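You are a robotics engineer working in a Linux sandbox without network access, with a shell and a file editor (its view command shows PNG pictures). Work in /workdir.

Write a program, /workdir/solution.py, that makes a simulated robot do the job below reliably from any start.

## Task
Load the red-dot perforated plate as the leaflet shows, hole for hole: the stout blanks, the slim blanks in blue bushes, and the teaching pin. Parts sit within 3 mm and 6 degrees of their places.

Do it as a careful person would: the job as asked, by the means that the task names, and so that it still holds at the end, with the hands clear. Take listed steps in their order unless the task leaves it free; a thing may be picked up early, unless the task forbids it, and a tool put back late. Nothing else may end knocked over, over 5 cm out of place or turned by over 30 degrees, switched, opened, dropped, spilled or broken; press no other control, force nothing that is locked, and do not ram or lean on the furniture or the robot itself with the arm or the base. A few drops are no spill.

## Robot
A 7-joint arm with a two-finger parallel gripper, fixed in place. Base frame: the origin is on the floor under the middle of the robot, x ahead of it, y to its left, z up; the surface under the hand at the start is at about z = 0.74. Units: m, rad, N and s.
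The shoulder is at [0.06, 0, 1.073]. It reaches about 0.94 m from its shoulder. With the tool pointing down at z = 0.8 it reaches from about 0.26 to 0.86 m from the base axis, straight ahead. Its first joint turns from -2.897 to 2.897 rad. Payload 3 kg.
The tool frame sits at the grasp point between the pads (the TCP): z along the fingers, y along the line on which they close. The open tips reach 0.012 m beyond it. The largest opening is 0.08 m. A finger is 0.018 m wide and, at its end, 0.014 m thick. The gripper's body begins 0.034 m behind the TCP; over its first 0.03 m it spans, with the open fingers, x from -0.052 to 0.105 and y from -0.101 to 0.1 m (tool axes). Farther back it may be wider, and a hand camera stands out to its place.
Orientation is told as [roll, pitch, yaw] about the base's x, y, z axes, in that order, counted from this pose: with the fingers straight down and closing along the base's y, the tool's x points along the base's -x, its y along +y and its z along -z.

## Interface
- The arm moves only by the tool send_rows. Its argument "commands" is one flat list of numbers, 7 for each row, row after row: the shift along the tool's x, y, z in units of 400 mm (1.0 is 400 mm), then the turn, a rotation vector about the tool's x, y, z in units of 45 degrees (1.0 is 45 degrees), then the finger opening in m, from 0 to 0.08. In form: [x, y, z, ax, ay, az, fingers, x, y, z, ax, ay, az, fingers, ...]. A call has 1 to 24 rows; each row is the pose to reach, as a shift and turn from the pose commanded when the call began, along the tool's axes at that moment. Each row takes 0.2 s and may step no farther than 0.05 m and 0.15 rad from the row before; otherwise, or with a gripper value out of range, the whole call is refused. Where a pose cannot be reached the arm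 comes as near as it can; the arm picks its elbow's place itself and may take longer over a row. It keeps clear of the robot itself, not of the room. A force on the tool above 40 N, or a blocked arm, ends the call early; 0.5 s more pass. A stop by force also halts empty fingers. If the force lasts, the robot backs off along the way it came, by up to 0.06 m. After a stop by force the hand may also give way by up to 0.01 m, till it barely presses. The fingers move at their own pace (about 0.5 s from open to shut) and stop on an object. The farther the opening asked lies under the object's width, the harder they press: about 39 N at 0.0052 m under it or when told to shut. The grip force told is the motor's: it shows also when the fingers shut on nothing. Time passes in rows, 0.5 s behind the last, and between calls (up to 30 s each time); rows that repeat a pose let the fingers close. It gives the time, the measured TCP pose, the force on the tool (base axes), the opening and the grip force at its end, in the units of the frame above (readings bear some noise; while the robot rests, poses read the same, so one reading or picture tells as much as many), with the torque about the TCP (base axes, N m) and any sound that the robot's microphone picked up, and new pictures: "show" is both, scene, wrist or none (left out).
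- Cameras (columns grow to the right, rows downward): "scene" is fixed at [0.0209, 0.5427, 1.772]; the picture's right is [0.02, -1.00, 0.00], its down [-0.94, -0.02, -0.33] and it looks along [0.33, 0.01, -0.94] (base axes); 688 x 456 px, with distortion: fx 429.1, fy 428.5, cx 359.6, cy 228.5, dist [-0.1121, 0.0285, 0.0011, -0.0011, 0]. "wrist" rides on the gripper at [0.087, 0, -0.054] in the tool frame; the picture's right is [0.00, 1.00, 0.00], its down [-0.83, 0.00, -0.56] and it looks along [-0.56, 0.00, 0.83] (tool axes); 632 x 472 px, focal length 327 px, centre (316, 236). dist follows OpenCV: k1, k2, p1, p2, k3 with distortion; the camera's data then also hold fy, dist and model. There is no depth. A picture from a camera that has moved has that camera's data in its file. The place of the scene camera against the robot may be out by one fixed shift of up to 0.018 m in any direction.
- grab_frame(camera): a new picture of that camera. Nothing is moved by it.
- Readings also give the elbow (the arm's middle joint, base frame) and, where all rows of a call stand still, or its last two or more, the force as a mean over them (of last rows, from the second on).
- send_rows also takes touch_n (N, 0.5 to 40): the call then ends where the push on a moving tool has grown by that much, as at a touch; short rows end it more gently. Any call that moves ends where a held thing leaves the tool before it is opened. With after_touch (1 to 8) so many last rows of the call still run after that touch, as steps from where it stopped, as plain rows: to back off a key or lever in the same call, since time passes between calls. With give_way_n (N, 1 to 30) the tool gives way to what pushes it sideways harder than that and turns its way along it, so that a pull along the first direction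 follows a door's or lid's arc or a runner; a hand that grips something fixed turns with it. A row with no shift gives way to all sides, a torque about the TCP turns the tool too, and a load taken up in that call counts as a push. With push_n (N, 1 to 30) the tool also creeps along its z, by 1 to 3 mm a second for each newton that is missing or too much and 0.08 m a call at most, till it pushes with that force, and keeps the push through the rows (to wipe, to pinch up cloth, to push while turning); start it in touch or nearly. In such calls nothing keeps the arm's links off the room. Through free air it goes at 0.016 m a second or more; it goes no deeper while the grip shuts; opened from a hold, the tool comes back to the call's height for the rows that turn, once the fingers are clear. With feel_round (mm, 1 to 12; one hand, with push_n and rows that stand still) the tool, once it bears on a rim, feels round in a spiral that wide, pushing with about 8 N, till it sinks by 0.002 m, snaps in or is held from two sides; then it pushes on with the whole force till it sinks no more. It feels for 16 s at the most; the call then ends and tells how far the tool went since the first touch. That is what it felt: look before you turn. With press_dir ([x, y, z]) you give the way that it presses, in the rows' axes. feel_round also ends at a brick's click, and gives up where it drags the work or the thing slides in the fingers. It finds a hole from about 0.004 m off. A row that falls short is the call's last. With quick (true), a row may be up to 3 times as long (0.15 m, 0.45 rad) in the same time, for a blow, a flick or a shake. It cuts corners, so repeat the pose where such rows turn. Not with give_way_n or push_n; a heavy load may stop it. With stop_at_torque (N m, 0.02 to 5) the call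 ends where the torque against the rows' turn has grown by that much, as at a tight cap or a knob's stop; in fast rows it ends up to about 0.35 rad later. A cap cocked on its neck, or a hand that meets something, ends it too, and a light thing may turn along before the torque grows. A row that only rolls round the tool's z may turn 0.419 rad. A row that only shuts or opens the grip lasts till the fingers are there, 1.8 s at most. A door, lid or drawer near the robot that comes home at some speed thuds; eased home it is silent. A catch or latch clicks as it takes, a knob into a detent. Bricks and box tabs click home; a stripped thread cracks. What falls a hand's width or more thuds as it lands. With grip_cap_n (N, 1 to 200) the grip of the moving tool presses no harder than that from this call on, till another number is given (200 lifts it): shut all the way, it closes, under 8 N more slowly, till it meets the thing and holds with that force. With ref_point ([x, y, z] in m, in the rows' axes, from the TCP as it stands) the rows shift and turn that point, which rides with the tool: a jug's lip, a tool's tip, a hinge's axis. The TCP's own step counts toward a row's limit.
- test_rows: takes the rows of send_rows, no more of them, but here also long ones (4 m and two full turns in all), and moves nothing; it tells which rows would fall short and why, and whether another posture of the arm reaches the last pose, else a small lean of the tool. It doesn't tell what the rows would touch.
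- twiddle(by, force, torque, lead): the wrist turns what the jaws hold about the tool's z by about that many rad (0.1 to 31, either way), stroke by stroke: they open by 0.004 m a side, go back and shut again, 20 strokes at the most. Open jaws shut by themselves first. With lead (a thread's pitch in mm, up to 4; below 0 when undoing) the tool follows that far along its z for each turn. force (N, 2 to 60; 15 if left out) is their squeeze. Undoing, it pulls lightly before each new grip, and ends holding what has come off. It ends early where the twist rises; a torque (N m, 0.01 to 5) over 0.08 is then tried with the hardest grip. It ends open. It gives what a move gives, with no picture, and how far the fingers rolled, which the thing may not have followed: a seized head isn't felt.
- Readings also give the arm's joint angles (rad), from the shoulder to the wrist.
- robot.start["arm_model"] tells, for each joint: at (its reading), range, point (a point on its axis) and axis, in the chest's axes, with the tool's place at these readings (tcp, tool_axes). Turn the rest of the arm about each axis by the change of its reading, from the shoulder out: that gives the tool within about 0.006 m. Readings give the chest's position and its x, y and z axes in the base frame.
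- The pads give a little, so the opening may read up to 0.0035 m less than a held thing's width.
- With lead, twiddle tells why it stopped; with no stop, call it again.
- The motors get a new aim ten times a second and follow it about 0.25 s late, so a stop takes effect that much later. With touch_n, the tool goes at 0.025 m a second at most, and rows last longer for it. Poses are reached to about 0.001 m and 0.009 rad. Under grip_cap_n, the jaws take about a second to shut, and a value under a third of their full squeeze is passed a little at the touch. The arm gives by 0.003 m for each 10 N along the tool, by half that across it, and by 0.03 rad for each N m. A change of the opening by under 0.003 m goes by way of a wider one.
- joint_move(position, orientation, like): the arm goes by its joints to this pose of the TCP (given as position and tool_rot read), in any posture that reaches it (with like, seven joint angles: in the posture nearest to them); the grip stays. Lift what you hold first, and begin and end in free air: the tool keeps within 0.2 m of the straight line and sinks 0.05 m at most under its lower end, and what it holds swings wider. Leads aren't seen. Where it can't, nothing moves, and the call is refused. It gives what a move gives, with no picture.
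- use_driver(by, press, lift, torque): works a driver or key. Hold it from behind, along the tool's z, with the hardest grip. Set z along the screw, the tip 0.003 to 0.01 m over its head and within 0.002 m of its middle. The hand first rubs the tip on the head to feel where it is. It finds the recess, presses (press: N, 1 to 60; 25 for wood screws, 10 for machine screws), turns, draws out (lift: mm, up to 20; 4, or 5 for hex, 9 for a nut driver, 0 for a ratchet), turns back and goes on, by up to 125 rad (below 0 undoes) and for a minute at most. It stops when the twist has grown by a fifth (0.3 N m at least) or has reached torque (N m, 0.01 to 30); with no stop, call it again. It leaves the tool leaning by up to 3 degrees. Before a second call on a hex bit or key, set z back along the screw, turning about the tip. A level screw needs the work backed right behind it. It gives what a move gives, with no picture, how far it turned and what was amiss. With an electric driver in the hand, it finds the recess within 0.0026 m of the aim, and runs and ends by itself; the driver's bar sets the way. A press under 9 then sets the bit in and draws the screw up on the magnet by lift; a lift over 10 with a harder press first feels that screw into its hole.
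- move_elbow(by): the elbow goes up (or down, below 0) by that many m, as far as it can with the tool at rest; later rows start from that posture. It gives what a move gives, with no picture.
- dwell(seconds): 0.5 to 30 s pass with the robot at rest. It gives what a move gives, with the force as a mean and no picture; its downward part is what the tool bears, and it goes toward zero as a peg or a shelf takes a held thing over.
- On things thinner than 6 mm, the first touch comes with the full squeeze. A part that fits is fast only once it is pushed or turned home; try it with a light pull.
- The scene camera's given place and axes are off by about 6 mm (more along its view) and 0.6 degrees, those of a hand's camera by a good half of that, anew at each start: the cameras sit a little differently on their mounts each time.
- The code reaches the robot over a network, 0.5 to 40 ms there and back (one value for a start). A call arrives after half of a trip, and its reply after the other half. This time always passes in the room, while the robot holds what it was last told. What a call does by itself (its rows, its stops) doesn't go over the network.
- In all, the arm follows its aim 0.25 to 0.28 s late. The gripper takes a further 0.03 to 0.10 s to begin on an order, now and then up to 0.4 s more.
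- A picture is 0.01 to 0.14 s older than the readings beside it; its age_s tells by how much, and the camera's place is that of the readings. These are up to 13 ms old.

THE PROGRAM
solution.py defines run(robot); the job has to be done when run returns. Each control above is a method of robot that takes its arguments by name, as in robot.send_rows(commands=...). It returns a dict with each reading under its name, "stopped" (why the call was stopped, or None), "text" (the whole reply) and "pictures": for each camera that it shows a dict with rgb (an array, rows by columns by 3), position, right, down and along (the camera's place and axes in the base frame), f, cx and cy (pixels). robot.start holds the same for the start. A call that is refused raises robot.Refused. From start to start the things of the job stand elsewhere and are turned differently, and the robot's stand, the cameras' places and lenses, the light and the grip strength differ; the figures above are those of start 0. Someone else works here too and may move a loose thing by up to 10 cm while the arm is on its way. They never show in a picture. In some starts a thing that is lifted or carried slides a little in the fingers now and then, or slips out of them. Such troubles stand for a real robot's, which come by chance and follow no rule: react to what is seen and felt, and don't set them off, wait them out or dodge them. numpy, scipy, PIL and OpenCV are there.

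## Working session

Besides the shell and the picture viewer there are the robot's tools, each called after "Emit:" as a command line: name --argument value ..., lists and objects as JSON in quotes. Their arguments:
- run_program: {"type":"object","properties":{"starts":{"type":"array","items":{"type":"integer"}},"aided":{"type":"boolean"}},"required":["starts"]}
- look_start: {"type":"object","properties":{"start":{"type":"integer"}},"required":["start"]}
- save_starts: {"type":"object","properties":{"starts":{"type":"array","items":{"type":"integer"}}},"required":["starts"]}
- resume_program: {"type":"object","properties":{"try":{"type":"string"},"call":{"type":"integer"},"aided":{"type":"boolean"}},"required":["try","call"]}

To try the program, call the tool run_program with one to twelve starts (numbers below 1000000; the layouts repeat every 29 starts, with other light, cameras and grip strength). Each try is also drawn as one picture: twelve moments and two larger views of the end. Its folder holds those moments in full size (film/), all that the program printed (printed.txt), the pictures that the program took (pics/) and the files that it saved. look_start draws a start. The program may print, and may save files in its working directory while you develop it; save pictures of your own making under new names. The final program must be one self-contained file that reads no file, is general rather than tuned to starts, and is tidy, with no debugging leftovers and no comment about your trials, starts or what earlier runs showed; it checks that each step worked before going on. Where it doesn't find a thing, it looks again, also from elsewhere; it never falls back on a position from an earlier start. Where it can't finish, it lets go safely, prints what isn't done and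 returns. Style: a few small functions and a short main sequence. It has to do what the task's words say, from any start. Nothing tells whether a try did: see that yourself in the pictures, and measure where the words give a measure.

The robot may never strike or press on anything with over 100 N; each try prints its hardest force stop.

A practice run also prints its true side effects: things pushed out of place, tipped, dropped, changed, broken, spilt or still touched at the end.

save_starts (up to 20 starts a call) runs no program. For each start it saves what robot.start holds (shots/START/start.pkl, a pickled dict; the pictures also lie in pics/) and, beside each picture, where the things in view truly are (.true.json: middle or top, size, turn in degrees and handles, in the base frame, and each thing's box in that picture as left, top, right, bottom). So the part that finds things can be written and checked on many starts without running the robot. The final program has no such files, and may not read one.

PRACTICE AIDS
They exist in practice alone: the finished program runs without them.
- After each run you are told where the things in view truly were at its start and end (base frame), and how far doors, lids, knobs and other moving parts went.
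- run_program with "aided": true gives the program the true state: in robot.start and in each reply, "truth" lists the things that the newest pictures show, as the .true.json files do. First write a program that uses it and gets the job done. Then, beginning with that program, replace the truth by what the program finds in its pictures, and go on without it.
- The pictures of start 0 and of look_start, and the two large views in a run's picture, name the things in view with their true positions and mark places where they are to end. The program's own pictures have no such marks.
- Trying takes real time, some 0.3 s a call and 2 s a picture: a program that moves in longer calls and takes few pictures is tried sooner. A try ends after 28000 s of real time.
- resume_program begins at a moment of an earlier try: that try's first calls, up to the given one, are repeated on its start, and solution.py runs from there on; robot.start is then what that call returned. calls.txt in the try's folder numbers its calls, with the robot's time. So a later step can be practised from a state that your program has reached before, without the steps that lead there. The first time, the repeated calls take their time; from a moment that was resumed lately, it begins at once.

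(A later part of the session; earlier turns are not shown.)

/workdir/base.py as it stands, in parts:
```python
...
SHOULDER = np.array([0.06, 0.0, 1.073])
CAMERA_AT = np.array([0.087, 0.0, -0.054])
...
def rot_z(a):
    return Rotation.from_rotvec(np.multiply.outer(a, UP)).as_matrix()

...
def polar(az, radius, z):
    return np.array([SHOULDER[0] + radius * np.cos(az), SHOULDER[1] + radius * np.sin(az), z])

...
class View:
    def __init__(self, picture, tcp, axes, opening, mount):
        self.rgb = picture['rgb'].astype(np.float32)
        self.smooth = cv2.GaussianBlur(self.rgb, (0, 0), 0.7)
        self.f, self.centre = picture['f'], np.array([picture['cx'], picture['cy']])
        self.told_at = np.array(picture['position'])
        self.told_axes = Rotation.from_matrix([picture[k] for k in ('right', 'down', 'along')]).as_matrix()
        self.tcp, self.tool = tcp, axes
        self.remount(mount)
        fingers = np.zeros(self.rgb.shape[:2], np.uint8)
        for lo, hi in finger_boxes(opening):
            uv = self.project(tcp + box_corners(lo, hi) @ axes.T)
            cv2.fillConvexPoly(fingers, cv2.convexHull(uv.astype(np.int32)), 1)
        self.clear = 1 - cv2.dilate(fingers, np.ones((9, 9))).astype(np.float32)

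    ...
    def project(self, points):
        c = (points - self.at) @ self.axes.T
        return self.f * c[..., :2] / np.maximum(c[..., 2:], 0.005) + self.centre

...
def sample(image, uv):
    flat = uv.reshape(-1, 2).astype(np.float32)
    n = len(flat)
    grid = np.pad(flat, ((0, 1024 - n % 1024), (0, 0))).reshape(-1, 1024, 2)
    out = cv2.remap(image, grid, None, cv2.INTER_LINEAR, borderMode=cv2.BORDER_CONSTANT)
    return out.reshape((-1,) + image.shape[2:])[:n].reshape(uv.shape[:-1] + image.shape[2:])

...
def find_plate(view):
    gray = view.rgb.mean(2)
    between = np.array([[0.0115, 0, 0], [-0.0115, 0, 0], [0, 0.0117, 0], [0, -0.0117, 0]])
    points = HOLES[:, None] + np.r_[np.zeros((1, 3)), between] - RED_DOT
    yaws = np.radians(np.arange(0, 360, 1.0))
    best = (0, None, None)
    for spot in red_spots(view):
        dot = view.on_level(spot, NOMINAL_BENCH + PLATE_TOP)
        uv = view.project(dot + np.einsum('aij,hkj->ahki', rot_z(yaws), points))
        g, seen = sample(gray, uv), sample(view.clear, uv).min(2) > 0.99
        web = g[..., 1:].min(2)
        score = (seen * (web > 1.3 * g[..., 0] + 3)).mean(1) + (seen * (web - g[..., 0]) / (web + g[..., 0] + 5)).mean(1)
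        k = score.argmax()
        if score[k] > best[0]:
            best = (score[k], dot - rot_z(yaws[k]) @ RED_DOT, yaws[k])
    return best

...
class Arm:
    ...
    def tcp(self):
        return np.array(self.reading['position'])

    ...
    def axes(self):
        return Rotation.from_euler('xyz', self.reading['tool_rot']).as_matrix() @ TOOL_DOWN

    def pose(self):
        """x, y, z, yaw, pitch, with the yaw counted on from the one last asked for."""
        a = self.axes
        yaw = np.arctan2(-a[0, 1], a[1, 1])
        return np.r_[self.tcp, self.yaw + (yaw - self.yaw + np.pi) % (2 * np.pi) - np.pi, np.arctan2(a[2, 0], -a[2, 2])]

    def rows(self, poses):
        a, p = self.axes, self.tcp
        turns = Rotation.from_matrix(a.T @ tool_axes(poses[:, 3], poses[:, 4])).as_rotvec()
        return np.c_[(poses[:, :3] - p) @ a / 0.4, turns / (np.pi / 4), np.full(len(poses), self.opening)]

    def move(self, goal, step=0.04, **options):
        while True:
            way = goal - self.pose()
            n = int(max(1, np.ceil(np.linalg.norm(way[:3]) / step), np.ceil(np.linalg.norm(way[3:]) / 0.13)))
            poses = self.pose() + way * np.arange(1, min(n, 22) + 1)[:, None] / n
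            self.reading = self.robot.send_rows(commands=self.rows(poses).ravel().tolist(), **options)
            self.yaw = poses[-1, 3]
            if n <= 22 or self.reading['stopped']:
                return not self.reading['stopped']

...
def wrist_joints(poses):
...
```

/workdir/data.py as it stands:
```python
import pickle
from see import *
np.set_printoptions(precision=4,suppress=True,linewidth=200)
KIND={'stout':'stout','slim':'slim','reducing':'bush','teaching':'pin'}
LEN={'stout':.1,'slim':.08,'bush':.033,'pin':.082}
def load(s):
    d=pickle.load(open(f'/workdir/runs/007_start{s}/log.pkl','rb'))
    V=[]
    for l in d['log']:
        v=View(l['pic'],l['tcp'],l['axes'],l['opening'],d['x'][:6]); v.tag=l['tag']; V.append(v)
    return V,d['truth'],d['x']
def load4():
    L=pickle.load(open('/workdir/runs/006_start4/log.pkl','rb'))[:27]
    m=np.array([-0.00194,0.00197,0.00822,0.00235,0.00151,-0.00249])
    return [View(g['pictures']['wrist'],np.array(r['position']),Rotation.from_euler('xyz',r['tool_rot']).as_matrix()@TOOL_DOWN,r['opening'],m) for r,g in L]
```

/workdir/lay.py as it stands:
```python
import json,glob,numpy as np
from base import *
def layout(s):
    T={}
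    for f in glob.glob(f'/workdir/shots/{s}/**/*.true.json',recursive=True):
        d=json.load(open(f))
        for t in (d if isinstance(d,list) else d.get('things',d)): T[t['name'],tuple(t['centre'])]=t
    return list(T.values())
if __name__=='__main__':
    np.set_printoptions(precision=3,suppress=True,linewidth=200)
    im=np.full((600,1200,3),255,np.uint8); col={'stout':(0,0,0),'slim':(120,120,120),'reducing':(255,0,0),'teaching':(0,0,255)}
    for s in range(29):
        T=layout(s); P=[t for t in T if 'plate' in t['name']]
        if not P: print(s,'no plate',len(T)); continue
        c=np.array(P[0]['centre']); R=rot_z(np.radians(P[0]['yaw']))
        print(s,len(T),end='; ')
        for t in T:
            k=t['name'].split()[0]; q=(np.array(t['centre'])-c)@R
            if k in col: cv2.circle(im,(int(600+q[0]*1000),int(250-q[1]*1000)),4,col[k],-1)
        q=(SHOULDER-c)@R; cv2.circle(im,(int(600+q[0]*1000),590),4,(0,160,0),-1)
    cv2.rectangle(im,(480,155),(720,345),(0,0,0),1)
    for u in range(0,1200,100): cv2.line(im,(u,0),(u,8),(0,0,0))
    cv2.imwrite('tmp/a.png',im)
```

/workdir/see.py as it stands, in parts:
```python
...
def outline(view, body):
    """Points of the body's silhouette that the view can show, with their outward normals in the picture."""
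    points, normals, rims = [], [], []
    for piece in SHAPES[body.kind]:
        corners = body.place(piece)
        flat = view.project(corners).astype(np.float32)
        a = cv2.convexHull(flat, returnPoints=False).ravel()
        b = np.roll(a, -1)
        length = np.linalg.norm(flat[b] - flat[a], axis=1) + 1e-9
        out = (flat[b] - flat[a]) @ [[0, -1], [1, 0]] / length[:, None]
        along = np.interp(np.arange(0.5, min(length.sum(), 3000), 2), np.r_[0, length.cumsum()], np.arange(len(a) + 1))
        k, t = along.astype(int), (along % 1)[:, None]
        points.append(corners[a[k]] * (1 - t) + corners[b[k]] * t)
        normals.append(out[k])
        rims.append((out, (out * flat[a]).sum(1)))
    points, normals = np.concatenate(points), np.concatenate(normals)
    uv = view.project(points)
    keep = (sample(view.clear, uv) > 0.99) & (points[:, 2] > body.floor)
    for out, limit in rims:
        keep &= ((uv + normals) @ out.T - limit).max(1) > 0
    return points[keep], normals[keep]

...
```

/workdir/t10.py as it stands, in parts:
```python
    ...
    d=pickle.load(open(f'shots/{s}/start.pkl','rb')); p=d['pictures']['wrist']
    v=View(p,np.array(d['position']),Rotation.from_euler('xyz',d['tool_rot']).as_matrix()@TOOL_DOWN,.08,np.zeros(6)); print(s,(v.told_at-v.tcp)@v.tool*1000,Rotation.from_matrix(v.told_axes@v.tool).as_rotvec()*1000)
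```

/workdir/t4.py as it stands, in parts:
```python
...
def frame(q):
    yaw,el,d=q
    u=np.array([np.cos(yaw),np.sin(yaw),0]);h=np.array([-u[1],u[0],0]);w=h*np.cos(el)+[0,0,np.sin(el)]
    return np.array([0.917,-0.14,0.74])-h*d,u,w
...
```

View /workdir/tmp/a.png

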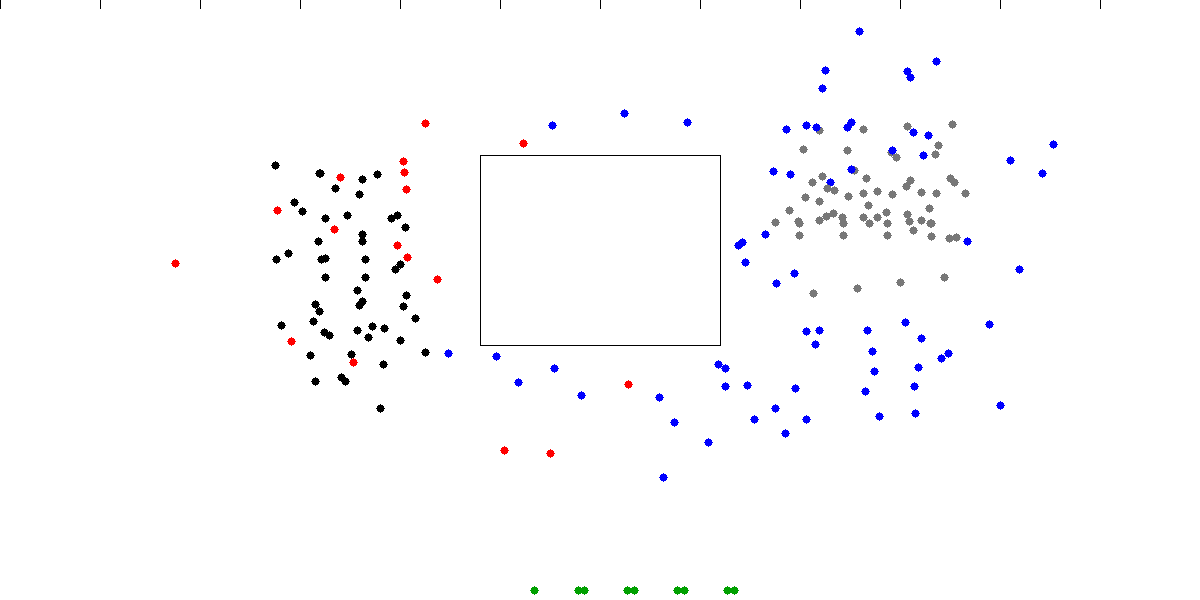

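```bash
cd /workdir && python - <<'E'
s=open('base.py').read()
s=s.replace("self.told_at = np.array(picture['position'])","self.told_at = tcp + axes @ CAMERA_AT")
s=s.replace("            self.reading = self.robot.send_rows(commands=self.rows(poses)","            poses = np.r_[poses, poses[-1:], poses[-1:]]\n            self.reading = self.robot.send_rows(commands=self.rows(poses)")
open('base.py','w').write(s)
E
cat > solution.py <<'E'
import sys,pickle; sys.path.insert(0,'/workdir')
from base import *
np.set_printoptions(precision=4,suppress=True,linewidth=200)
def run(robot):
    arm=Arm(robot)
    def go(p):
        arm.move(p)
        if np.abs(arm.pose()-p).max()>0.01: print('short',p,arm.pose(),arm.reading['stopped'])
    az=0.0; spot=polar(az,0.44,0.82)
    go(np.r_[polar(az,0.44,1.05),0,0]); arm.opening=0.03
    for yaw,ps in ((1.57,(0,45,50,55,60,65,70)),(1.57,(-20,-25,-30,-35,-45))):
        for p in ps:
            go(np.r_[spot,yaw,np.radians(p)]); go(np.r_[spot[:2],0.785+0.02*(p<-30),yaw,np.radians(p)])
            arm.move(np.r_[spot[:2],0.745,yaw,np.radians(p)],step=0.002,touch_n=3)
            r=arm.reading; print(p,'z',round(arm.tcp[2]-.74,4),'pitch',np.degrees(arm.pose()[4]).round(1),r['force'],r['moment'],np.round(r['joint angles'],2),bool(r['stopped']))
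            go(np.r_[spot,yaw,np.radians(p)])
    go(np.r_[polar(az,0.5,0.95),0.8,0])
    out=open('reach.txt','w')
    for r,z in ((0.45,0.76),(0.6,0.8),(0.72,0.8),(0.82,.77),(0.9,.77)):
        print('r',r,file=out)
        for yaw in (-135,-105,-90,-45,0,45,90,135,180,200,225):
            line=''
            for p in range(-60,61,10):
                g=np.r_[polar(az,r,z),np.radians(yaw),np.radians(p)]
                poses=arm.pose()+(g-arm.pose())*np.linspace(0,1,5)[1:,None]
                t=robot.test_rows(commands=arm.rows(poses).ravel().tolist()); w=t.get('would fall short')
                line+=' %s%.2f'%('.' if not w or w.startswith('no') else 'S' if 'stretched' in w else 'J',wrist_joints(g[None])[3][0])
                if p==-60 and yaw in(0,225): print(t['text'],list(t),file=out)
            print('%4d'%yaw,line,file=out)
    print(robot.start['arm_model'],file=out)
E
```

```text
(no output)
```

Emit:
run_program --starts '[9]'

```text
start 9: the program ran to its end; ended at 121 s after 766 calls; force stops 1, the hardest at 40 N; side effects: none; picture: runs/008_start9/film.png
truly, at the start (base frame, m): stout carbide blank middle [0.588, 0.381, 0.796], turned 82.0 degrees; stout carbide blank middle [0.581, 0.338, 0.796], turned 82.0 degrees; stout carbide blank middle [0.575, 0.294, 0.796], turned 82.0 degrees; teaching pin middle [0.824, 0.414, 0.781], turned -91.0 degrees; reducing bush middle [0.728, -0.076, 0.756], turned 81.0 degrees; slim carbide blank middle [0.668, -0.145, 0.786], turned 98.0 degrees; reducing bush middle [0.763, 0.099, 0.756], turned -159.0 degrees; slim carbide blank middle [0.675, -0.189, 0.786], turned 98.0 degrees; reducing bush middle [0.746, -0.119, 0.756], turned -12.0 degrees; slim carbide blank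 middle [0.681, -0.232, 0.786], turned 98.0 degrees; reducing bush middle [0.474, -0.224, 0.756], turned -158.0 degrees; slim carbide blank middle [0.688, -0.276, 0.786], turned 98.0 degrees; wide blank holder middle [0.651, -0.214, 0.755], turned -82.0 degrees
truly, at the end (base frame, m): stout carbide blank middle [0.588, 0.381, 0.796], turned 82.0 degrees; stout carbide blank middle [0.581, 0.338, 0.796], turned 82.0 degrees; stout carbide blank middle [0.575, 0.294, 0.796], turned 82.0 degrees; teaching pin middle [0.824, 0.414, 0.781], turned -91.0 degrees; reducing bush middle [0.728, -0.076, 0.756], turned 81.0 degrees; slim carbide blank middle [0.668, -0.145, 0.786], turned 98.0 degrees; reducing bush middle [0.763, 0.099, 0.756], turned -159.0 degrees; reducing bush middle [0.746, -0.119, 0.756], turned -12.0 degrees; red-dot perforated plate middle [0.655, 0.085, 0.767], turned -90.0 degrees; wide blank holder middle [0.651, -0.214, 0.755], turned -82.0 degrees; leaflet middle [0.904, 0.09, 0.873], turned -93.0 degrees; narrow blank holder middle [0.585, 0.359, 0.755], turned -98.0 degrees
0 z 0.0122 pitch 0.0 [-0.6, 0.1, -0.7] [-0.01, -0.02, -0.05] [ 0.36  0.46 -0.25  2.52  0.57  0.21 -1.99] True
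45 z 0.0259 pitch 45.1 [-0.9, 0.4, 1.8] [0.08, -0.17, 0.02] [ 1.22  0.81 -0.89  2.43 -0.25  0.5  -0.93] True
50 z 0.0291 pitch 49.8 [0.4, 0.4, -0.2] [0.0, 0.01, 0.02] [ 1.26  0.85 -0.91  2.4  -0.27  0.56 -0.88] True
55 z 0.0326 pitch 54.7 [-0.5, 0.6, 0.1] [0.01, 0.0, 0.01] [ 1.3   0.89 -0.91  2.38 -0.29  0.63 -0.85] True
60 z 0.0365 pitch 59.9 [-0.2, 0.1, 0.6] [0.03, 0.02, 0.0] [ 1.33  0.94 -0.92  2.35 -0.31  0.71 -0.82] True
65 z 0.0407 pitch 65.2 [0.7, 0.2, 0.8] [-0.01, -0.05, -0.01] [ 1.36  0.99 -0.92  2.31 -0.32  0.79 -0.8 ] True
70 z 0.043 pitch 69.8 [-0.1, 0.6, 0.4] [0.01, -0.09, 0.02] [ 1.38  1.03 -0.91  2.28 -0.34  0.85 -0.77] True
-20 z 0.0147 pitch -19.9 [-0.3, 0.5, 0.6] [0.02, 0.01, -0.03] [ 0.11  0.44 -0.11  2.44  1.03  0.47 -2.53] True
-25 z 0.0149 pitch -24.9 [-0.6, 0.4, 0.2] [0.0, 0.02, 0.03] [ 0.06  0.46 -0.1   2.41  1.05  0.56 -2.6 ] True
-30 z 0.0151 pitch -29.8 [-0.3, 0.0, -0.3] [-0.01, -0.03, -0.02] [ 0.    0.46 -0.09  2.4   1.09  0.64 -2.66] True
-35 z 0.0152 pitch -35.0 [0.2, 0.1, 0.5] [-0.02, 0.03, 0.03] [-0.05  0.48 -0.08  2.38  1.12  0.73 -2.71] True
-45 z 0.0327 pitch -44.9 [-0.9, -0.3, 2.4] [-0.18, 0.0, -0.12] [-0.13  0.48 -0.08  2.35  1.12  0.92 -2.76] True
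```

```bash
cd /workdir && cut -c1-900 runs/008_start9/reach.txt | grep -v "would fall" ; grep "would fall" runs/008_start9/reach.txt | head -4; cat > solution.py <<'E'
import sys,pickle; sys.path.insert(0,'/workdir')
from base import *
np.set_printoptions(precision=4,suppress=True,linewidth=200)
def run(robot):
    arm=Arm(robot)
    def go(p):
        arm.move(p)
        if np.abs(arm.pose()-p).max()>0.01: print('short',p,arm.pose(),arm.reading['stopped'])
    az=0.0; spot=polar(az,0.37,0.85)
    go(np.r_[polar(az,0.37,1.05),0,0]); arm.opening=0.03
    for yaw,ps in ((1.57,(0,45,50,55,60,65,70)),(1.57,(-35,-40,-45,-55))):
        for p in ps:
            go(np.r_[spot,yaw,np.radians(p)]); go(np.r_[spot[:2],0.775+0.02*(p<-35)+0.02*(p<-45),yaw,np.radians(p)])
            arm.move(np.r_[spot[:2],0.745,yaw,np.radians(p)],step=0.002,touch_n=3)
            r=arm.reading; print(p,'z',round(arm.tcp[2]-.74,4),'pitch',np.degrees(arm.pose()[4]).round(1),r['force'],r['moment'],bool(r['stopped']))
            go(np.r_[spot,yaw,np.radians(p)])
E
```

```text
r 0.45
-135  .0.56 .0.53 .0.49 .0.46 .0.43 .0.40 .0.38 .0.36 .0.37 .0.38 .0.37 .0.37 J0.37
-105  .0.49 .0.47 .0.45 .0.42 .0.41 .0.39 .0.38 .0.38 .0.38 .0.39 .0.40 .0.41 .0.42
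 -90  .0.46 .0.44 .0.42 .0.41 .0.39 .0.38 .0.38 .0.38 .0.39 .0.41 .0.42 .0.44 .0.46
 -45  .0.37 .0.37 .0.37 .0.38 .0.37 .0.36 .0.38 .0.40 .0.43 .0.46 .0.49 .0.53 .0.56
   0  J0.34 J0.37 .0.40 .0.43 .0.33 .0.35 .0.38 .0.41 .0.45 .0.49 .0.52 .0.56 .0.60
  45  .0.37 .0.37 .0.37 .0.38 .0.37 .0.36 .0.38 .0.40 .0.43 .0.46 .0.49 .0.53 .0.56
  90  .0.46 .0.44 .0.42 .0.41 .0.39 .0.38 .0.38 .0.38 .0.39 .0.41 .0.42 .0.44 .0.46
 135  .0.56 .0.53 .0.49 .0.46 .0.43 .0.40 .0.38 .0.36 .0.37 .0.38 .0.37 .0.37 .0.37
 180  .0.60 .0.56 .0.52 .0.49 .0.45 .0.41 .0.38 .0.35 .0.33 .0.43 .0.40 J0.37 J0.34
 200  .0.59 .0.56 .0.52 .0.48 .0.44 .0.41 .0.38 .0.35 .0.37 .0.39 .0.38 .0.36 J0.35
every row is in reach ['stopped', 'text', 'every row is in reach', 'pictures']
 225  .0.56 .0.53 .0.49 .0.46 .0.43 .0.40 .0.38 .0.36 .0.37 .0.38 .0.37 .0.37 .0.37
r 0.6
-135  .0.69 .0.66 .0.63 .0.60 .0.57 .0.54 .0.52 .0.50 .0.48 .0.48 .0.48 .0.48 .0.48
-105  .0.61 .0.59 .0.57 .0.56 .0.54 .0.53 .0.52 .0.51 .0.51 .0.51 .0.52 .0.52 .0.53
 -90  .0.57 .0.56 .0.54 .0.53 .0.52 .0.52 .0.52 .0.52 .0.52 .0.53 .0.54 .0.56 .0.57
 -45  .0.48 .0.48 .0.48 .0.48 .0.48 .0.50 .0.52 .0.54 .0.57 .0.60 .0.63 .0.66 .0.69
   0  J0.47 .0.50 .0.54 .0.44 .0.46 .0.48 .0.52 .0.55 .0.59 .0.63 .0.67 .0.71 S0.74
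  45  .0.48 .0.48 .0.48 .0.48 .0.48 .0.50 .0.52 .0.54 .0.57 .0.60 .0.63 .0.66 .0.69
  90  .0.57 .0.56 .0.54 .0.53 .0.52 .0.52 .0.52 .0.52 .0.52 .0.53 .0.54 .0.56 .0.57
 135  .0.69 .0.66 .0.63 .0.60 .0.57 .0.54 .0.52 .0.50 .0.48 .0.48 .0.48 .0.48 .0.48
 180  S0.74 .0.71 .0.67 .0.63 .0.59 .0.55 .0.52 .0.48 .0.46 .0.44 .0.54 .0.50 J0.47
 200  S0.73 .0.70 .0.66 .0.62 .0.59 .0.55 .0.52 .0.49 .0.47 .0.47 .0.48 .0.48 .0.47
every row is in reach ['stopped', 'text', 'every row is in reach', 'pictures']
 225  .0.69 .0.66 .0.63 .0.60 .0.57 .0.54 .0.52 .0.50 .0.48 .0.48 .0.48 .0.48 .0.48
r 0.72
-135  S0.80 S0.78 S0.75 S0.72 .0.69 .0.66 .0.64 .0.61 .0.60 .0.59 .0.58 .0.58 .0.58
-105  .0.72 .0.70 .0.69 .0.67 .0.66 .0.65 .0.64 .0.63 .0.62 .0.62 .0.62 .0.63 .0.63
 -90  .0.68 .0.67 .0.66 .0.65 .0.64 .0.64 .0.64 .0.64 .0.64 .0.65 .0.66 .0.67 .0.68
 -45  .0.58 .0.58 .0.58 .0.59 .0.60 .0.61 .0.64 .0.66 .0.69 .0.72 S0.75 S0.78 S0.80
every row is in reach ['stopped', 'text', 'every row is in reach', 'pictures']
   0  .0.59 .0.62 .0.55 .0.56 .0.58 .0.60 .0.64 .0.67 .0.71 S0.75 S0.79 S0.83 S0.86
  45  .0.58 .0.58 .0.58 .0.59 .0.60 .0.61 .0.64 .0.66 .0.69 .0.72 S0.75 S0.78 S0.80
  90  .0.68 .0.67 .0.66 .0.65 .0.64 .0.64 .0.64 .0.64 .0.64 .0.65 .0.66 .0.67 .0.68
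 135  S0.80 S0.78 S0.75 .0.72 .0.69 .0.66 .0.64 .0.61 .0.60 .0.59 .0.58 .0.58 .0.58
 180  S0.86 S0.83 S0.79 S0.75 .0.71 .0.67 .0.64 .0.60 .0.58 .0.56 .0.55 .0.62 .0.59
 200  S0.85 S0.81 S0.78 S0.74 .0.71 .0.67 .0.64 .0.61 .0.58 .0.57 .0.57 .0.58 .0.57
 225  S0.80 S0.78 S0.75 .0.72 .0.69 .0.66 .0.64 .0.61 .0.60 .0.59 .0.58 .0.58 .0.58
r 0.82
-135  S0.91 S0.88 S0.85 S0.82 S0.79 S0.76 S0.74 J0.72 .0.70 .0.68 S0.68 S0.67 S0.67
-105  S0.82 S0.80 S0.79 S0.77 S0.76 S0.75 S0.74 S0.73 S0.73 S0.72 S0.72 S0.73 S0.73
 -90  J0.77 S0.76 S0.76 S0.75 S0.74 S0.74 S0.74 S0.74 S0.74 S0.75 S0.76 S0.76 S0.77
 -45  .0.67 .0.67 .0.68 .0.68 .0.70 .0.72 S0.74 S0.76 S0.79 S0.82 S0.85 S0.88 S0.91
every row is in reach ['stopped', 'text', 'every row is in reach', 'pictures']
   0  .0.70 .0.65 .0.65 .0.66 .0.68 .0.71 S0.74 S0.77 S0.81 S0.85 S0.89 S0.93 S0.96
  45  .0.67 .0.67 .0.68 .0.68 .0.70 .0.72 S0.74 S0.76 S0.79 S0.82 S0.85 S0.88 S0.91
  90  S0.77 S0.76 S0.76 S0.75 S0.74 S0.74 S0.74 S0.74 S0.74 S0.75 S0.76 S0.76 S0.77
 135  S0.91 S0.88 S0.85 S0.82 S0.79 S0.76 S0.74 .0.72 .0.70 .0.68 .0.68 .0.67 .0.67
 180  S0.96 S0.93 S0.89 S0.85 S0.81 S0.77 S0.74 .0.71 .0.68 .0.66 .0.65 .0.65 .0.70
 200  S0.95 S0.92 S0.88 S0.84 S0.81 S0.77 S0.74 .0.71 .0.68 .0.67 .0.66 .0.66 .0.66
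 225  S0.91 S0.88 S0.85 S0.82 S0.79 S0.76 J0.74 J0.72 J0.70 J0.68 J0.68 J0.67 J0.67
r 0.9
-135  S0.98 S0.96 S0.93 S0.90 S0.87 S0.84 S0.82 S0.80 S0.78 S0.76 S0.75 S0.74 S0.74
-105  S0.90 S0.88 S0.87 S0.85 S0.84 S0.83 S0.82 S0.81 S0.80 S0.80 S0.80 S0.80 S0.81
 -90  S0.85 S0.84 S0.83 S0.83 S0.82 S0.82 S0.82 S0.82 S0.82 S0.83 S0.83 S0.84 S0.85
 -45  J0.74 J0.74 S0.75 S0.76 S0.78 S0.80 S0.82 S0.84 S0.87 S0.90 S0.93 S0.96 S0.98
   0  J0.73 S0.72 S0.73 S0.74 S0.76 S0.79 S0.82 S0.85 S0.89 S0.93 S0.97 S1.01 S1.04
  45  S0.74 S0.74 S0.75 S0.76 S0.78 S0.80 S0.82 S0.84 S0.87 S0.90 S0.93 S0.96 S0.98
  90  S0.85 S0.84 S0.83 S0.83 S0.82 S0.82 S0.82 S0.82 S0.82 S0.83 S0.83 S0.84 S0.85
 135  S0.98 S0.96 S0.93 S0.90 S0.87 S0.84 S0.82 S0.80 S0.78 S0.76 S0.75 S0.74 S0.74
 180  S1.04 S1.01 S0.97 S0.93 S0.89 S0.85 S0.82 S0.79 S0.76 S0.74 S0.73 S0.72 S0.73
 200  S1.03 S1.00 S0.96 S0.92 S0.89 S0.85 S0.82 S0.79 S0.76 S0.74 S0.73 J0.73 J0.72
 225  S0.98 S0.96 S0.93 S0.90 S0.87 S0.84 S0.82 S0.80 S0.78 J0.76 J0.75 J0.74 J0.74
{'at': [0.28239, -0.40439, -0.86307, 2.39791, -0.35256, 1.04371, -0.35622], 'range': [[-2.86234, 2.86234], [-1.72788, 1.72788], [-2.86234, 2.86234], [0.10472, 3.03687], [-2.86234, 2.86234], [-0.57596, 3.12414], [-3.64774, 2.07694]], 'point': [[0.06, 0.0, 0.0], [0.06, 0.0, 0.0], [-0.0594, -0.0347, 0.2905], [0.0054, -0.0811, 0.3116], [0.3431, -0.2368, 0.1852], [0.3431, -0.2368, 0.1852], [0.4256, -0.2674, 0.0781]], 'axis': [[0.0, 0.0, 1.0], [-0.2787, 0.9604, 0.0], [-0.3778, -0.1097, 0.9194], [0.4896, 0.8191, 0.2989], [0.8101, -0.3005, -0.5035], [0.3481, 0.9374, 0.0006], [-0.0002, 0.0007, -1.0]], 'slides': [False, False, False, False, False, False, False], 'tcp': [0.4256, -0.2673, -0.0219], 'tool_axes': [[-1.0, -0.0007, 0.0002], [-0.0007, 1.0, 0.0007], [-0.0002, 0.0007, -1.0]]}
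would fall short: row 4 (row 4: joint 5 at its end (1 is at the shoulder); short by 0.038 m and 0.262 rad; no clear posture reaches the last pose from here; it does with the tool turned by [-0.122, 0.0, -0.227] rad about the base axes) ['stopped', 'text', 'would fall short', 'pictures']
would fall short: row 4 (row 4: joint 5 at its end (1 is at the shoulder); short by 0.012 m and 0.087 rad; no clear posture reaches the last pose from here; it does with the tool turned by [-0.122, 0.0, -0.227] rad about the base axes) ['stopped', 'text', 'would fall short', 'pictures']
would fall short: row 3, 4 (row 3: the arm is stretched; short by 0.017 m and 0.209 rad; no clear posture reaches the last pose from here) ['stopped', 'text', 'would fall short', 'pictures']
would fall short: row 3, 4 (row 3: the arm is stretched; short by 0.062 m and 0.559 rad; no clear posture reaches the last pose from here) ['stopped', 'text', 'would fall short', 'pictures']
```

Emit:
run_program --starts '[9]'

```text
start 9: the program ran to its end; ended at 84 s after 45 calls; force stops 1, the hardest at 40 N; side effects: none; picture: runs/009_start9/film.png
truly, at the start (base frame, m): stout carbide blank middle [0.588, 0.381, 0.796], turned 82.0 degrees; stout carbide blank middle [0.581, 0.338, 0.796], turned 82.0 degrees; stout carbide blank middle [0.575, 0.294, 0.796], turned 82.0 degrees; teaching pin middle [0.824, 0.414, 0.781], turned -91.0 degrees; reducing bush middle [0.728, -0.076, 0.756], turned 81.0 degrees; slim carbide blank middle [0.668, -0.145, 0.786], turned 98.0 degrees; reducing bush middle [0.763, 0.099, 0.756], turned -159.0 degrees; slim carbide blank middle [0.675, -0.189, 0.786], turned 98.0 degrees; reducing bush middle [0.746, -0.119, 0.756], turned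 -12.0 degrees; slim carbide blank middle [0.681, -0.232, 0.786], turned 98.0 degrees; reducing bush middle [0.474, -0.224, 0.756], turned -158.0 degrees; slim carbide blank middle [0.688, -0.276, 0.786], turned 98.0 degrees; wide blank holder middle [0.651, -0.214, 0.755], turned -82.0 degrees
truly, at the end (base frame, m): stout carbide blank middle [0.588, 0.381, 0.796], turned 82.0 degrees; stout carbide blank middle [0.581, 0.338, 0.796], turned 82.0 degrees; stout carbide blank middle [0.575, 0.294, 0.796], turned 82.0 degrees; teaching pin middle [0.824, 0.414, 0.781], turned -91.0 degrees; reducing bush middle [0.728, -0.076, 0.756], turned 81.0 degrees; slim carbide blank middle [0.668, -0.145, 0.786], turned 98.0 degrees; reducing bush middle [0.763, 0.099, 0.756], turned -159.0 degrees; slim carbide blank middle [0.675, -0.189, 0.786], turned 98.0 degrees; reducing bush middle [0.746, -0.119, 0.756], turned -12.0 degrees; slim carbide blank middle [0.681, -0.232, 0.786], turned 98.0 degrees; slim carbide blank middle [0.688, -0.276, 0.786], turned 98.0 degrees; red-dot perforated plate middle [0.655, 0.085, 0.767], turned -90.0 degrees; wide blank holder middle [0.651, -0.214, 0.755], turned -82.0 degrees; narrow blank holder middle [0.585, 0.359, 0.755], turned -98.0 degrees
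0 z 0.0122 pitch 0.2 [-0.1, -0.3, -1.3] [0.01, 0.03, 0.03] True
45 z 0.0151 pitch 44.9 [-0.2, 0.1, 2.2] [-0.03, 0.03, -0.01] True
50 z 0.0149 pitch 50.1 [0.7, 0.7, -0.5] [-0.01, -0.01, -0.04] True
55 z 0.0164 pitch 54.7 [-0.4, 0.6, 0.2] [0.01, 0.0, 0.01] True
60 z 0.0225 pitch 59.9 [-0.1, 0.1, 0.8] [0.04, 0.02, 0.0] True
65 z 0.028 pitch 65.0 [-1.0, -0.3, 2.5] [0.2, 0.07, 0.05] True
70 z 0.0336 pitch 70.1 [-0.7, 0.8, 1.3] [0.04, -0.02, -0.01] True
-35 z 0.0152 pitch -35.2 [-0.1, -0.3, 0.5] [0.05, 0.01, -0.01] True
-40 z 0.0237 pitch -40.0 [-1.6, 1.5, 5.6] [-0.5, -0.01, -0.16] True
-45 z 0.0327 pitch -45.0 [0.4, -0.2, -0.5] [0.02, 0.01, -0.01] True
-55 z 0.0494 pitch -54.5 [-0.5, -0.2, -0.3] [0.01, 0.0, 0.01] True
```

```bash
cd /workdir && grep -n -i "stop\|force" runs/009_start9/calls.txt | head; head -12 runs/009_start9/calls.txt; ls runs/009_start9; python - <<'E'
from lay import *
for s in range(29):
    T=layout(s); o=[]
    for t in T:
        c=np.array(t['centre']); r=np.hypot(*(c-SHOULDER)[:2])
        if r>0.79 and t['name'].split()[0] in('stout','slim','reducing','teaching'): o.append('%s %.3f'%(t['name'].split()[0][:4],r))
    if o: print(s,o)
E
```

```text
1 2.4 s send_rows
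2 5.9 s send_rows
3 7.4 s send_rows
4 10.7 s send_rows
5 12.3 s send_rows
6 14.6 s send_rows
7 16.0 s send_rows
8 19.0 s send_rows
9 20.6 s send_rows
10 21.7 s send_rows
11 23.1 s send_rows
12 26.0 s send_rows
calls.txt
film
film.png
pics
printed.txt
solution.py
0 ['stou 0.801', 'redu 0.793', 'redu 0.835']
1 ['stou 0.792', 'redu 0.853', 'redu 0.818']
3 ['redu 0.844']
5 ['redu 0.881', 'redu 0.812']
6 ['stou 0.820', 'stou 0.790']
7 ['redu 0.805']
8 ['redu 0.813']
9 ['teac 0.869']
10 ['redu 0.849']
11 ['stou 0.806', 'teac 0.900', 'redu 0.858', 'redu 0.795', 'redu 0.794']
12 ['redu 0.811']
13 ['slim 0.795', 'slim 0.805', 'slim 0.819', 'slim 0.835']
14 ['stou 0.832', 'stou 0.793', 'redu 0.874']
17 ['redu 0.800']
18 ['teac 0.876', 'redu 0.791']
24 ['stou 0.796', 'stou 0.797', 'stou 0.801']
25 ['redu 0.810']
26 ['stou 0.812']
27 ['redu 0.807']
28 ['redu 0.806']
```

```bash
cd /workdir && cat > t12.py <<'E'
from data import *
for s in (2,9,11,21,22,24):
    V,T,x=load(s); C={}
    for v in V:
        def add(k,P):
            uv=v.project(P); ok=(sample(v.clear,uv)>.99)&((P-v.at)@v.axes[2]>.05); C.setdefault(k,[]).append(sample(v.smooth,uv)[ok])
        R=rot_z(x[9])
        add('plate',x[6:9]+(HOLES+[.0115,.0117,0])@R.T)
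        add('bench',x[6:9]+(np.c_[np.linspace(-.3,.3,30),np.full(30,-.2),np.full(30,-.04)])@R.T)
        for t in T:
            k=t['name'].split()[0]; c=np.array(t['centre'])
            if k in('stout','slim'): add(k,c+np.linspace(-.01,.035,6)[:,None]*UP)
            if k=='teaching': add(k,c+np.linspace(-.03,.01,6)[:,None]*UP)
            if k=='reducing' and not t['tilt']: add(k,c+np.linspace(-.01,.01,6)[:,None]*UP)
            if k in('wide','narrow'): add('holder',c+np.array([[a,b,.015] for a in(-.082,.082) for b in (-.025,.025)])@rot_z(np.radians(t['yaw'])).T)
    print(s,'median g',np.round([np.median(v.rgb[...,1]) for v in V][::3]))
    for k,c in C.items():
        c=np.concatenate(c); q=lambda a:np.percentile(a,[5,50,95]).round(2)
        print('  %-9s'%k,np.median(c,0).round(),'green',q(2*c[:,1]/(c[:,0]+c[:,2]+1)),'b/g',q(c[:,2]/(c[:,1]+1)),'g',q(c[:,1]).round())
E
python t12.py
```

```text
2 median g [ 94. 101. 108. 114. 101. 104. 102.  99.]
  plate     [118. 110.  94.] green [1.02 1.03 1.03] b/g [0.84 0.85 0.89] g [ 86. 110. 155.]
  bench     [ 99. 112.  86.] green [1.18 1.21 1.24] b/g [0.74 0.76 0.78] g [ 95. 112. 128.]
  stout     [77. 75. 62.] green [1.03 1.06 1.11] b/g [0.79 0.82 0.85] g [ 54.  75. 103.]
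  teaching  [6. 7. 5.] green [1.   1.17 1.36] b/g [0.49 0.6  0.69] g [ 4.  7. 13.]
  reducing  [26. 43. 68.] green [0.8  0.91 0.98] b/g [1.36 1.53 2.03] g [18. 43. 84.]
  slim      [74. 69. 58.] green [1.03 1.05 1.07] b/g [0.8  0.82 0.86] g [52. 69. 89.]
  holder    [186. 175. 147.] green [1.04 1.04 1.05] b/g [0.81 0.84 0.85] g [138. 175. 209.]
9 median g [131. 128. 116. 145. 117. 135. 121.]
  plate     [145. 143. 133.] green [1.02 1.02 1.03] b/g [0.91 0.92 0.94] g [107. 143. 198.]
  bench     [116. 140. 115.] green [1.16 1.2  1.23] b/g [0.8  0.82 0.84] g [118. 140. 164.]
  stout     [91. 90. 82.] green [1.03 1.05 1.12] b/g [0.85 0.89 0.94] g [ 63.  90. 162.]
  teaching  [5. 8. 6.] green [1.13 1.25 1.46] b/g [0.55 0.67 0.76] g [ 6.  8. 10.]
  reducing  [36. 58. 99.] green [0.76 0.87 0.92] b/g [1.4  1.67 2.1 ] g [ 27.  58. 101.]
  slim      [91. 90. 80.] green [1.02 1.04 1.08] b/g [0.87 0.89 0.93] g [ 69.  90. 133.]
  holder    [212. 209. 188.] green [1.04 1.04 1.05] b/g [0.88 0.9  0.91] g [162. 209. 241.]
11 median g [ 95.  91. 102.  95.  96.  85.  77.]
  plate     [99. 98. 92.] green [1.01 1.02 1.03] b/g [0.91 0.93 0.95] g [ 75.  98. 143.]
  bench     [ 83. 101.  85.] green [1.17 1.19 1.22] b/g [0.81 0.83 0.85] g [ 86. 101. 115.]
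  stout     [58. 60. 54.] green [1.03 1.05 1.11] b/g [0.85 0.9  0.93] g [46. 60. 81.]
  teaching  [4. 5. 4.] green [0.94 1.12 1.27] b/g [0.53 0.65 0.83] g [3. 5. 6.]
  reducing  [17. 39. 72.] green [0.68 0.87 0.92] b/g [1.59 1.75 2.1 ] g [12. 39. 75.]
  slim      [65. 65. 59.] green [1.02 1.03 1.07] b/g [0.88 0.9  0.95] g [ 51.  65. 108.]
  holder    [157. 156. 143.] green [1.03 1.04 1.05] b/g [0.89 0.91 0.91] g [111. 156. 184.]
21 median g [112.  92. 124. 116. 103. 104.  92. 106.]
  plate     [122. 117. 113.] green [0.98 0.99 1.  ] b/g [0.93 0.95 0.98] g [ 84. 117. 167.]
  bench     [103. 120. 103.] green [1.14 1.16 1.19] b/g [0.83 0.85 0.87] g [ 94. 120. 143.]
  stout     [73. 73. 68.] green [1.   1.04 1.11] b/g [0.87 0.91 0.94] g [ 55.  73. 112.]
  teaching  [11. 13. 10.] green [0.92 1.11 1.33] b/g [0.63 0.78 1.01] g [ 5. 13. 33.]
  reducing  [24. 44. 80.] green [0.66 0.85 0.9 ] b/g [1.52 1.74 2.4 ] g [12. 44. 86.]
  slim      [81. 82. 75.] green [1.   1.02 1.13] b/g [0.86 0.91 0.94] g [ 57.  82. 118.]
  holder    [185. 178. 166.] green [1.01 1.01 1.02] b/g [0.91 0.93 0.93] g [139. 178. 219.]
22 median g [110. 108. 109. 115. 104. 108. 102.]
  plate     [114. 108. 100.] green [0.99 1.   1.01] b/g [0.9  0.92 0.95] g [ 92. 108. 146.]
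  bench     [ 96. 110.  92.] green [1.14 1.17 1.2 ] b/g [0.8  0.82 0.84] g [101. 110. 121.]
  stout     [72. 70. 63.] green [1.01 1.03 1.09] b/g [0.85 0.89 0.92] g [ 54.  70. 110.]
  teaching  [8. 9. 7.] green [0.98 1.11 1.26] b/g [0.59 0.72 0.83] g [ 5.  9. 21.]
  reducing  [22. 45. 78.] green [0.61 0.88 0.93] b/g [1.53 1.68 2.51] g [14. 45. 84.]
  slim      [79. 75. 68.] green [1.   1.02 1.07] b/g [0.87 0.89 0.94] g [ 55.  75. 124.]
  holder    [181. 174. 157.] green [1.02 1.02 1.03] b/g [0.89 0.9  0.91] g [144. 174. 202.]
24 median g [105. 103. 111. 109. 100. 105.  83.  90.]
  plate     [115. 109. 101.] green [1.   1.01 1.02] b/g [0.9  0.92 0.95] g [ 88. 109. 161.]
  bench     [ 96. 111.  91.] green [1.15 1.18 1.21] b/g [0.8  0.82 0.83] g [ 97. 111. 130.]
  stout     [64. 65. 58.] green [1.02 1.05 1.09] b/g [0.85 0.88 0.9 ] g [51. 65. 88.]
  teaching  [6. 8. 6.] green [0.96 1.25 1.42] b/g [0.56 0.64 0.83] g [ 4.  8. 18.]
  reducing  [21. 43. 73.] green [0.67 0.87 0.94] b/g [1.47 1.68 2.32] g [12. 43. 84.]
  slim      [76. 74. 66.] green [1.01 1.02 1.05] b/g [0.87 0.88 0.93] g [ 58.  74. 112.]
  holder    [184. 177. 159.] green [1.02 1.03 1.03] b/g [0.87 0.89 0.9 ] g [107. 176. 213.]
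```

```bash
cd /workdir && cat > main.py <<'E'
"""Loads the red-dot perforated plate as the leaflet shows.

The hand's camera is calibrated on the plate's holes. Everything else is found by fitting known outlines to its
pictures. A pose of the tool is (x, y, z, yaw, pitch); the fingers always close along a level line.
"""
from dataclasses import dataclass, field, replace

import cv2
import numpy as np
from scipy.optimize import least_squares
from scipy.spatial.transform import Rotation


class Mishap(Exception):
    """A step did not go as planned."""


# ---------------------------------------------------------------- geometry

UP = np.array([0.0, 0.0, 1.0])
TOOL_DOWN = np.diag([-1.0, 1.0, -1.0])
SHOULDER = np.array([0.06, 0.0, 1.073])


def turned(yaw, pitch=0.0):
    return Rotation.from_euler('yz', np.stack(np.broadcast_arrays(pitch, yaw), -1)).as_matrix()


def unit(v):
    return v / (np.linalg.norm(v, axis=-1, keepdims=True) + 1e-12)


def wrap(angle):
    return (angle + np.pi) % (2 * np.pi) - np.pi


def azimuth(p):
    return np.arctan2(p[..., 1] - SHOULDER[1], p[..., 0] - SHOULDER[0])


def polar(az, radius, z):
    return np.array([SHOULDER[0] + radius * np.cos(az), SHOULDER[1] + radius * np.sin(az), z])


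def circle(n):
    a = np.arange(n) * 2 * np.pi / n
    return np.c_[np.cos(a), np.sin(a), np.zeros(n)]


def box(x, y, z, step=np.inf):
    """Points on the faces of a box (in mm), the corners alone unless a step is given."""
    lines = [np.linspace(a, b, int(abs(b - a) / step) + 2) for a, b in (x, y, z)]
    points = np.stack(np.meshgrid(*lines), -1).reshape(-1, 3)
    return points[((points == points.min(0)) | (points == points.max(0))).any(1)] / 1000


def lathe(*rings):
    """Points of a turned piece, from rings given as (height, radius) in mm."""
    return np.concatenate([circle(32) * r + h * UP for h, r in rings]) / 1000


# ---------------------------------------------------------------- the things of the job

# Each thing is a list of convex pieces. A part stands on its foot, the end that goes into the hole. The plate is
# counted from the middle of its rims, the leaflet and its "from above" panel from the red dot on that panel.
SHAPES = {
    'stout': [lathe((0, 5.4), (1.3, 6.72), (98.8, 6.72), (100, 5.6))],
    'bush': [lathe((0, 5.1), (1.8, 6.8), (21.5, 6.8)), lathe((21.5, 10.33), (32.7, 10.33), (33.2, 9.85))],
    'slim': [lathe((0, 3), (0.9, 3.82), (79.1, 3.82), (80, 3))],
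    'pin': [lathe((0, 5.2), (1.5, 6.65), (27, 6.65)), lathe((27, 7.5), (30, 10.1), (67.7, 10.1), (69.6, 8.2))],
    'narrow holder': [box((-90, 90), (-35, 35), (0, 30))],
    'wide holder': [box((-90, 90), (-45, 45), (0, 30))],
    'plate': [box((-120, 120), (-95, 95), (-39.3, -27.3)), box((-95, 95), (-75, 75), (-27.3, 0.7))],
    'panel': [box((-5.5, 125.5), (-5.3, 98.2), (0, 0))],
    'leaflet': [box((-277, 146), (w, w + 6), (-300 * (w > 270), 0)) for w in range(-24, 282, 6)]}


@dataclass(frozen=True)
class Part:
    length: float
    width: float  # where it is gripped
    grip: float  # height of that place above the foot
    sink: float  # depth of the foot under the plate's rims when it is home
    mouth: float = 0.0  # height over the rims of the opening that takes it
    lean: float = np.pi / 2  # from upright, when it lies


PARTS = {'stout': Part(0.100, 0.014, 0.076, 0.0243),  # in the order of the leaflet's steps
         'bush': Part(0.033, 0.021, 0.0275, 0.0208, lean=1.42),
         'slim': Part(0.080, 0.008, 0.061, 0.0243, mouth=0.0122),
         'pin': Part(0.082, 0.021, 0.056, 0.0243)}
HOLES = np.array([[(c - 3) * 0.023, (r - 2.5) * 0.0234, 0.0] for r in range(6) for c in range(7)])
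HOLE_RADIUS = 0.0075
RED_DOT = np.array([-0.087, -0.0673, 0.0])
RIM = 0.0393  # over the bench
PANEL_SCALE, PANEL_DOT, PANEL_SLOPE = 0.69, 0.022, 1.05


@dataclass(eq=False)
class Body:
    kind: str
    at: np.ndarray
    axes: np.ndarray
    floor: float = 0.0  # what is lower than this is hidden
    score: float = 0.0  # share of its outline that the pictures show

    def place(self, points):
        return self.at + points @ self.axes.T

    def along(self, height):
        return self.at + self.axes[:, 2] * height

    def moved(self, step):
        return replace(self, at=self.at + step[:3], axes=Rotation.from_rotvec(step[3:]).as_matrix() @ self.axes)

    @property
    def middle(self):
        return self.along(PARTS[self.kind].length / 2) if self.kind in PARTS else self.at


@dataclass
class Scene:
    plate: Body
    leaflet: Body
    holders: list = field(default_factory=list)
    seated: list = field(default_factory=list)
    loose: list = field(default_factory=list)
    empty: list = field(default_factory=list)  # parts as they are still to stand in the plate
    spot: np.ndarray = None  # free place on the bench

    @property
    def bench(self):
        return self.plate.at[2] - RIM

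    def relief(self, margin=0.0, without=None):
        """Gives a function that tells how high things stand within the margin of any points."""
        def cells(points):
            return (points[..., :2] * 1000 + [500.5, 1300.5]).astype(np.int32)

        heights = np.full((2600, 1900), self.bench, np.float32)
        things = [self.plate, self.leaflet] + self.holders + self.seated + self.loose
        pieces = [t.place(p) for t in things if t is not without for p in SHAPES[t.kind]]
        pieces += [t.place(lathe((70, 4), (82, 4))) for t in things if t is not without and t.kind == 'pin']
        for piece in sorted(pieces, key=lambda p: p[:, 2].max()):
            hull = cv2.convexHull(cells(piece))
            cv2.fillConvexPoly(heights, hull, piece[:, 2].max())
            cv2.polylines(heights, [hull], True, piece[:, 2].max(), max(1, int(2000 * margin)))
        return lambda points: heights.take(cells(points) @ np.int32([1, 1900]), mode='clip')


# ---------------------------------------------------------------- pictures

CAMERA_AT = np.array([0.087, 0.0, -0.054])
CAMERA_ALONG = np.array([-0.563, 0.0, 0.8265])
INK = {'bush': (0, -1.5, 1.5), 'pin': (-0.3, -0.5, -0.2), 'panel': (-0.2, -0.2, -0.2)}


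def fingers(opening, step=np.inf):
    h = opening * 500
    one = [box((-9, 9), (h, h + 15), (-8, 12), step), box((-10, 10), (h + 2, h + 21), (-21, -8), step),
           box((-11, 11), (h + 2, h + 27), (-36, -21), step)]
    return one + [piece * [1, -1, 1] for piece in one]


def sample(image, uv):
    flat = uv.reshape(-1, 2).astype(np.float32)
    grid = np.concatenate([flat, np.zeros((1024 - len(flat) % 1024, 2), np.float32)]).reshape(-1, 1024, 2)
    values = cv2.remap(image, grid, None, cv2.INTER_LINEAR).reshape((-1,) + image.shape[2:])
    return values[:len(flat)].reshape(uv.shape[:-1] + image.shape[2:])


class View:
    """A picture of the hand's camera. Colours are scaled so that the plate's grey is 100."""

    def __init__(self, picture, arm):
        self.raw = cv2.GaussianBlur(picture['rgb'].astype(np.float32), (0, 0), 0.7)
        self.f, self.centre = picture['f'], np.array([picture['cx'], picture['cy']])
        self.told_at = arm.tcp + arm.axes @ CAMERA_AT
        self.told_axes = Rotation.from_matrix([picture[k] for k in ('right', 'down', 'along')]).as_matrix()
        self.remount(arm.mount)
        self.rgb = self.raw * arm.gain
        hidden = np.zeros(self.raw.shape[:2], np.uint8)
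        for piece in fingers(arm.reading['opening']):
            cv2.fillConvexPoly(hidden, cv2.convexHull(self.project(arm.tcp + piece @ arm.axes.T).astype(np.int32)), 1)
        hidden[[0, -1]] = hidden[:, [0, -1]] = 1
        self.clear = 1 - cv2.dilate(hidden, np.ones((9, 9))).astype(np.float32)

    def remount(self, mount):
        self.at = self.told_at + mount[:3] @ self.told_axes
        self.axes = Rotation.from_rotvec(mount[3:]).as_matrix() @ self.told_axes

    def project(self, points):
        c = (points - self.at) @ self.axes.T
        return self.f * c[..., :2] / np.maximum(c[..., 2:], 0.005) + self.centre

    def sees(self, uv):
        return sample(self.clear, uv) > 0.99

    def on_level(self, uv, z):
        ray = np.append((uv - self.centre) / self.f, 1) @ self.axes
        return self.at + ray * (z - self.at[2]) / min(ray[2], -1e-3)

    def red_spots(self, z):
        r, g, b = cv2.split(self.rgb)
        _, _, stats, centres = cv2.connectedComponentsWithStats(np.uint8(r - np.maximum(g, b) > 0.25 * r + 6))
        return [self.on_level(c, z) for c, s in zip(centres[1:], stats[1:]) if 8 <= s[4] <= 2500]


def tinted(kind, views, points):
    """For each point, the share of the views in which it has the colour of that kind of thing."""
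    votes = looks = 0
    for view in views:
        uv = view.project(points)
        (r, g, b), seen = np.moveaxis(sample(view.rgb, uv), -1, 0), view.sees(uv)
        blue, dark, green = b > 1.3 * g + 2, g + b < 55, 2 * g > 1.1 * (r + b)
        grey = ~(blue | dark | green)
        tints = {'bush': blue, 'pin': dark, 'bench': green & ~dark, 'stout': grey, 'slim': grey}
        votes, looks = votes + (seen & tints.get(kind, grey & (g > 90))), looks + seen
    return votes / (looks + 0.2)


def outline(view, body, spacing=2):
    """Points of the body's silhouette that the view can show, with their outward normals in the picture."""
    points, normals, rims = [], [], []
    for piece in SHAPES[body.kind]:
        corners = body.place(piece)
        flat = view.project(corners).astype(np.float32)
        a = cv2.convexHull(flat, returnPoints=False).ravel()
        b = np.roll(a, -1)
        length = np.linalg.norm(flat[b] - flat[a], axis=1) + 1e-9
        out = (flat[b] - flat[a]) @ [[0, -1], [1, 0]] / length[:, None]
        stops = np.arange(0.5, min(length.sum(), 3000) - 0.1, spacing)
        along = np.interp(stops, np.r_[0, length.cumsum()], np.arange(len(a) + 1))
        k, t = along.astype(int), (along % 1)[:, None]
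        points.append(corners[a[k]] * (1 - t) + corners[b[k]] * t)
        normals.append(out[k])
        rims.append((out, (out * flat[a]).sum(1)))
    points, normals = np.concatenate(points), np.concatenate(normals)
    uv = view.project(points)
    keep = view.sees(uv) & (points[:, 2] > body.floor)
    for out, limit in rims:
        keep &= ((uv + normals) @ out.T - limit).max(1) > 0
    return points[keep], normals[keep]


def contrast(kind, inside, outside):
    """How much a colour stands out from its neighbour in the way that this kind of thing does."""
    step = inside - outside
    return (step @ np.float32(INK[kind])).clip(0) if kind in INK else np.sqrt(step ** 2 @ np.float32([0.4] * 3))


def edges(view, body, reach):
    """For each point of the outline: px to the edge in the picture, its strength, and px per move of the body."""
    points, normals = outline(view, body)
    offsets = np.arange(-reach - 1.5, reach + 1.6, 0.5)
    colour = sample(view.rgb, view.project(points)[:, None] + normals[:, None] * offsets[:, None])
    rise, offsets = contrast(body.kind, colour[:, :-2], colour[:, 2:]), offsets[1:-1]
    peak = (rise / (1 + (offsets / reach) ** 2))[:, 2:-2].argmax(1) + 2
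    near = rise ** 3 * (abs(offsets - offsets[peak, None]) < 1.1) + 1e-9
    strength = rise[np.arange(len(peak)), peak] / (0.04 * colour.mean((1, 2)) + 1.5)
    c = (points - view.at) @ view.axes.T
    push = view.f / c[:, 2:] * np.c_[normals, -(normals * c[:, :2]).sum(1) / c[:, 2]] @ view.axes
    return near @ offsets / near.sum(1), 1 - 1 / (1 + strength ** 2), np.c_[push, np.cross(points - body.at, push)]


def fit(body, views, slack, reaches=(6, 4, 3, 3, 3)):
    """Moves the body onto its edges in the views. The columns of slack are its likely moves (shift and turn)."""
    x = np.zeros(slack.shape[1])
    for reach in reaches:
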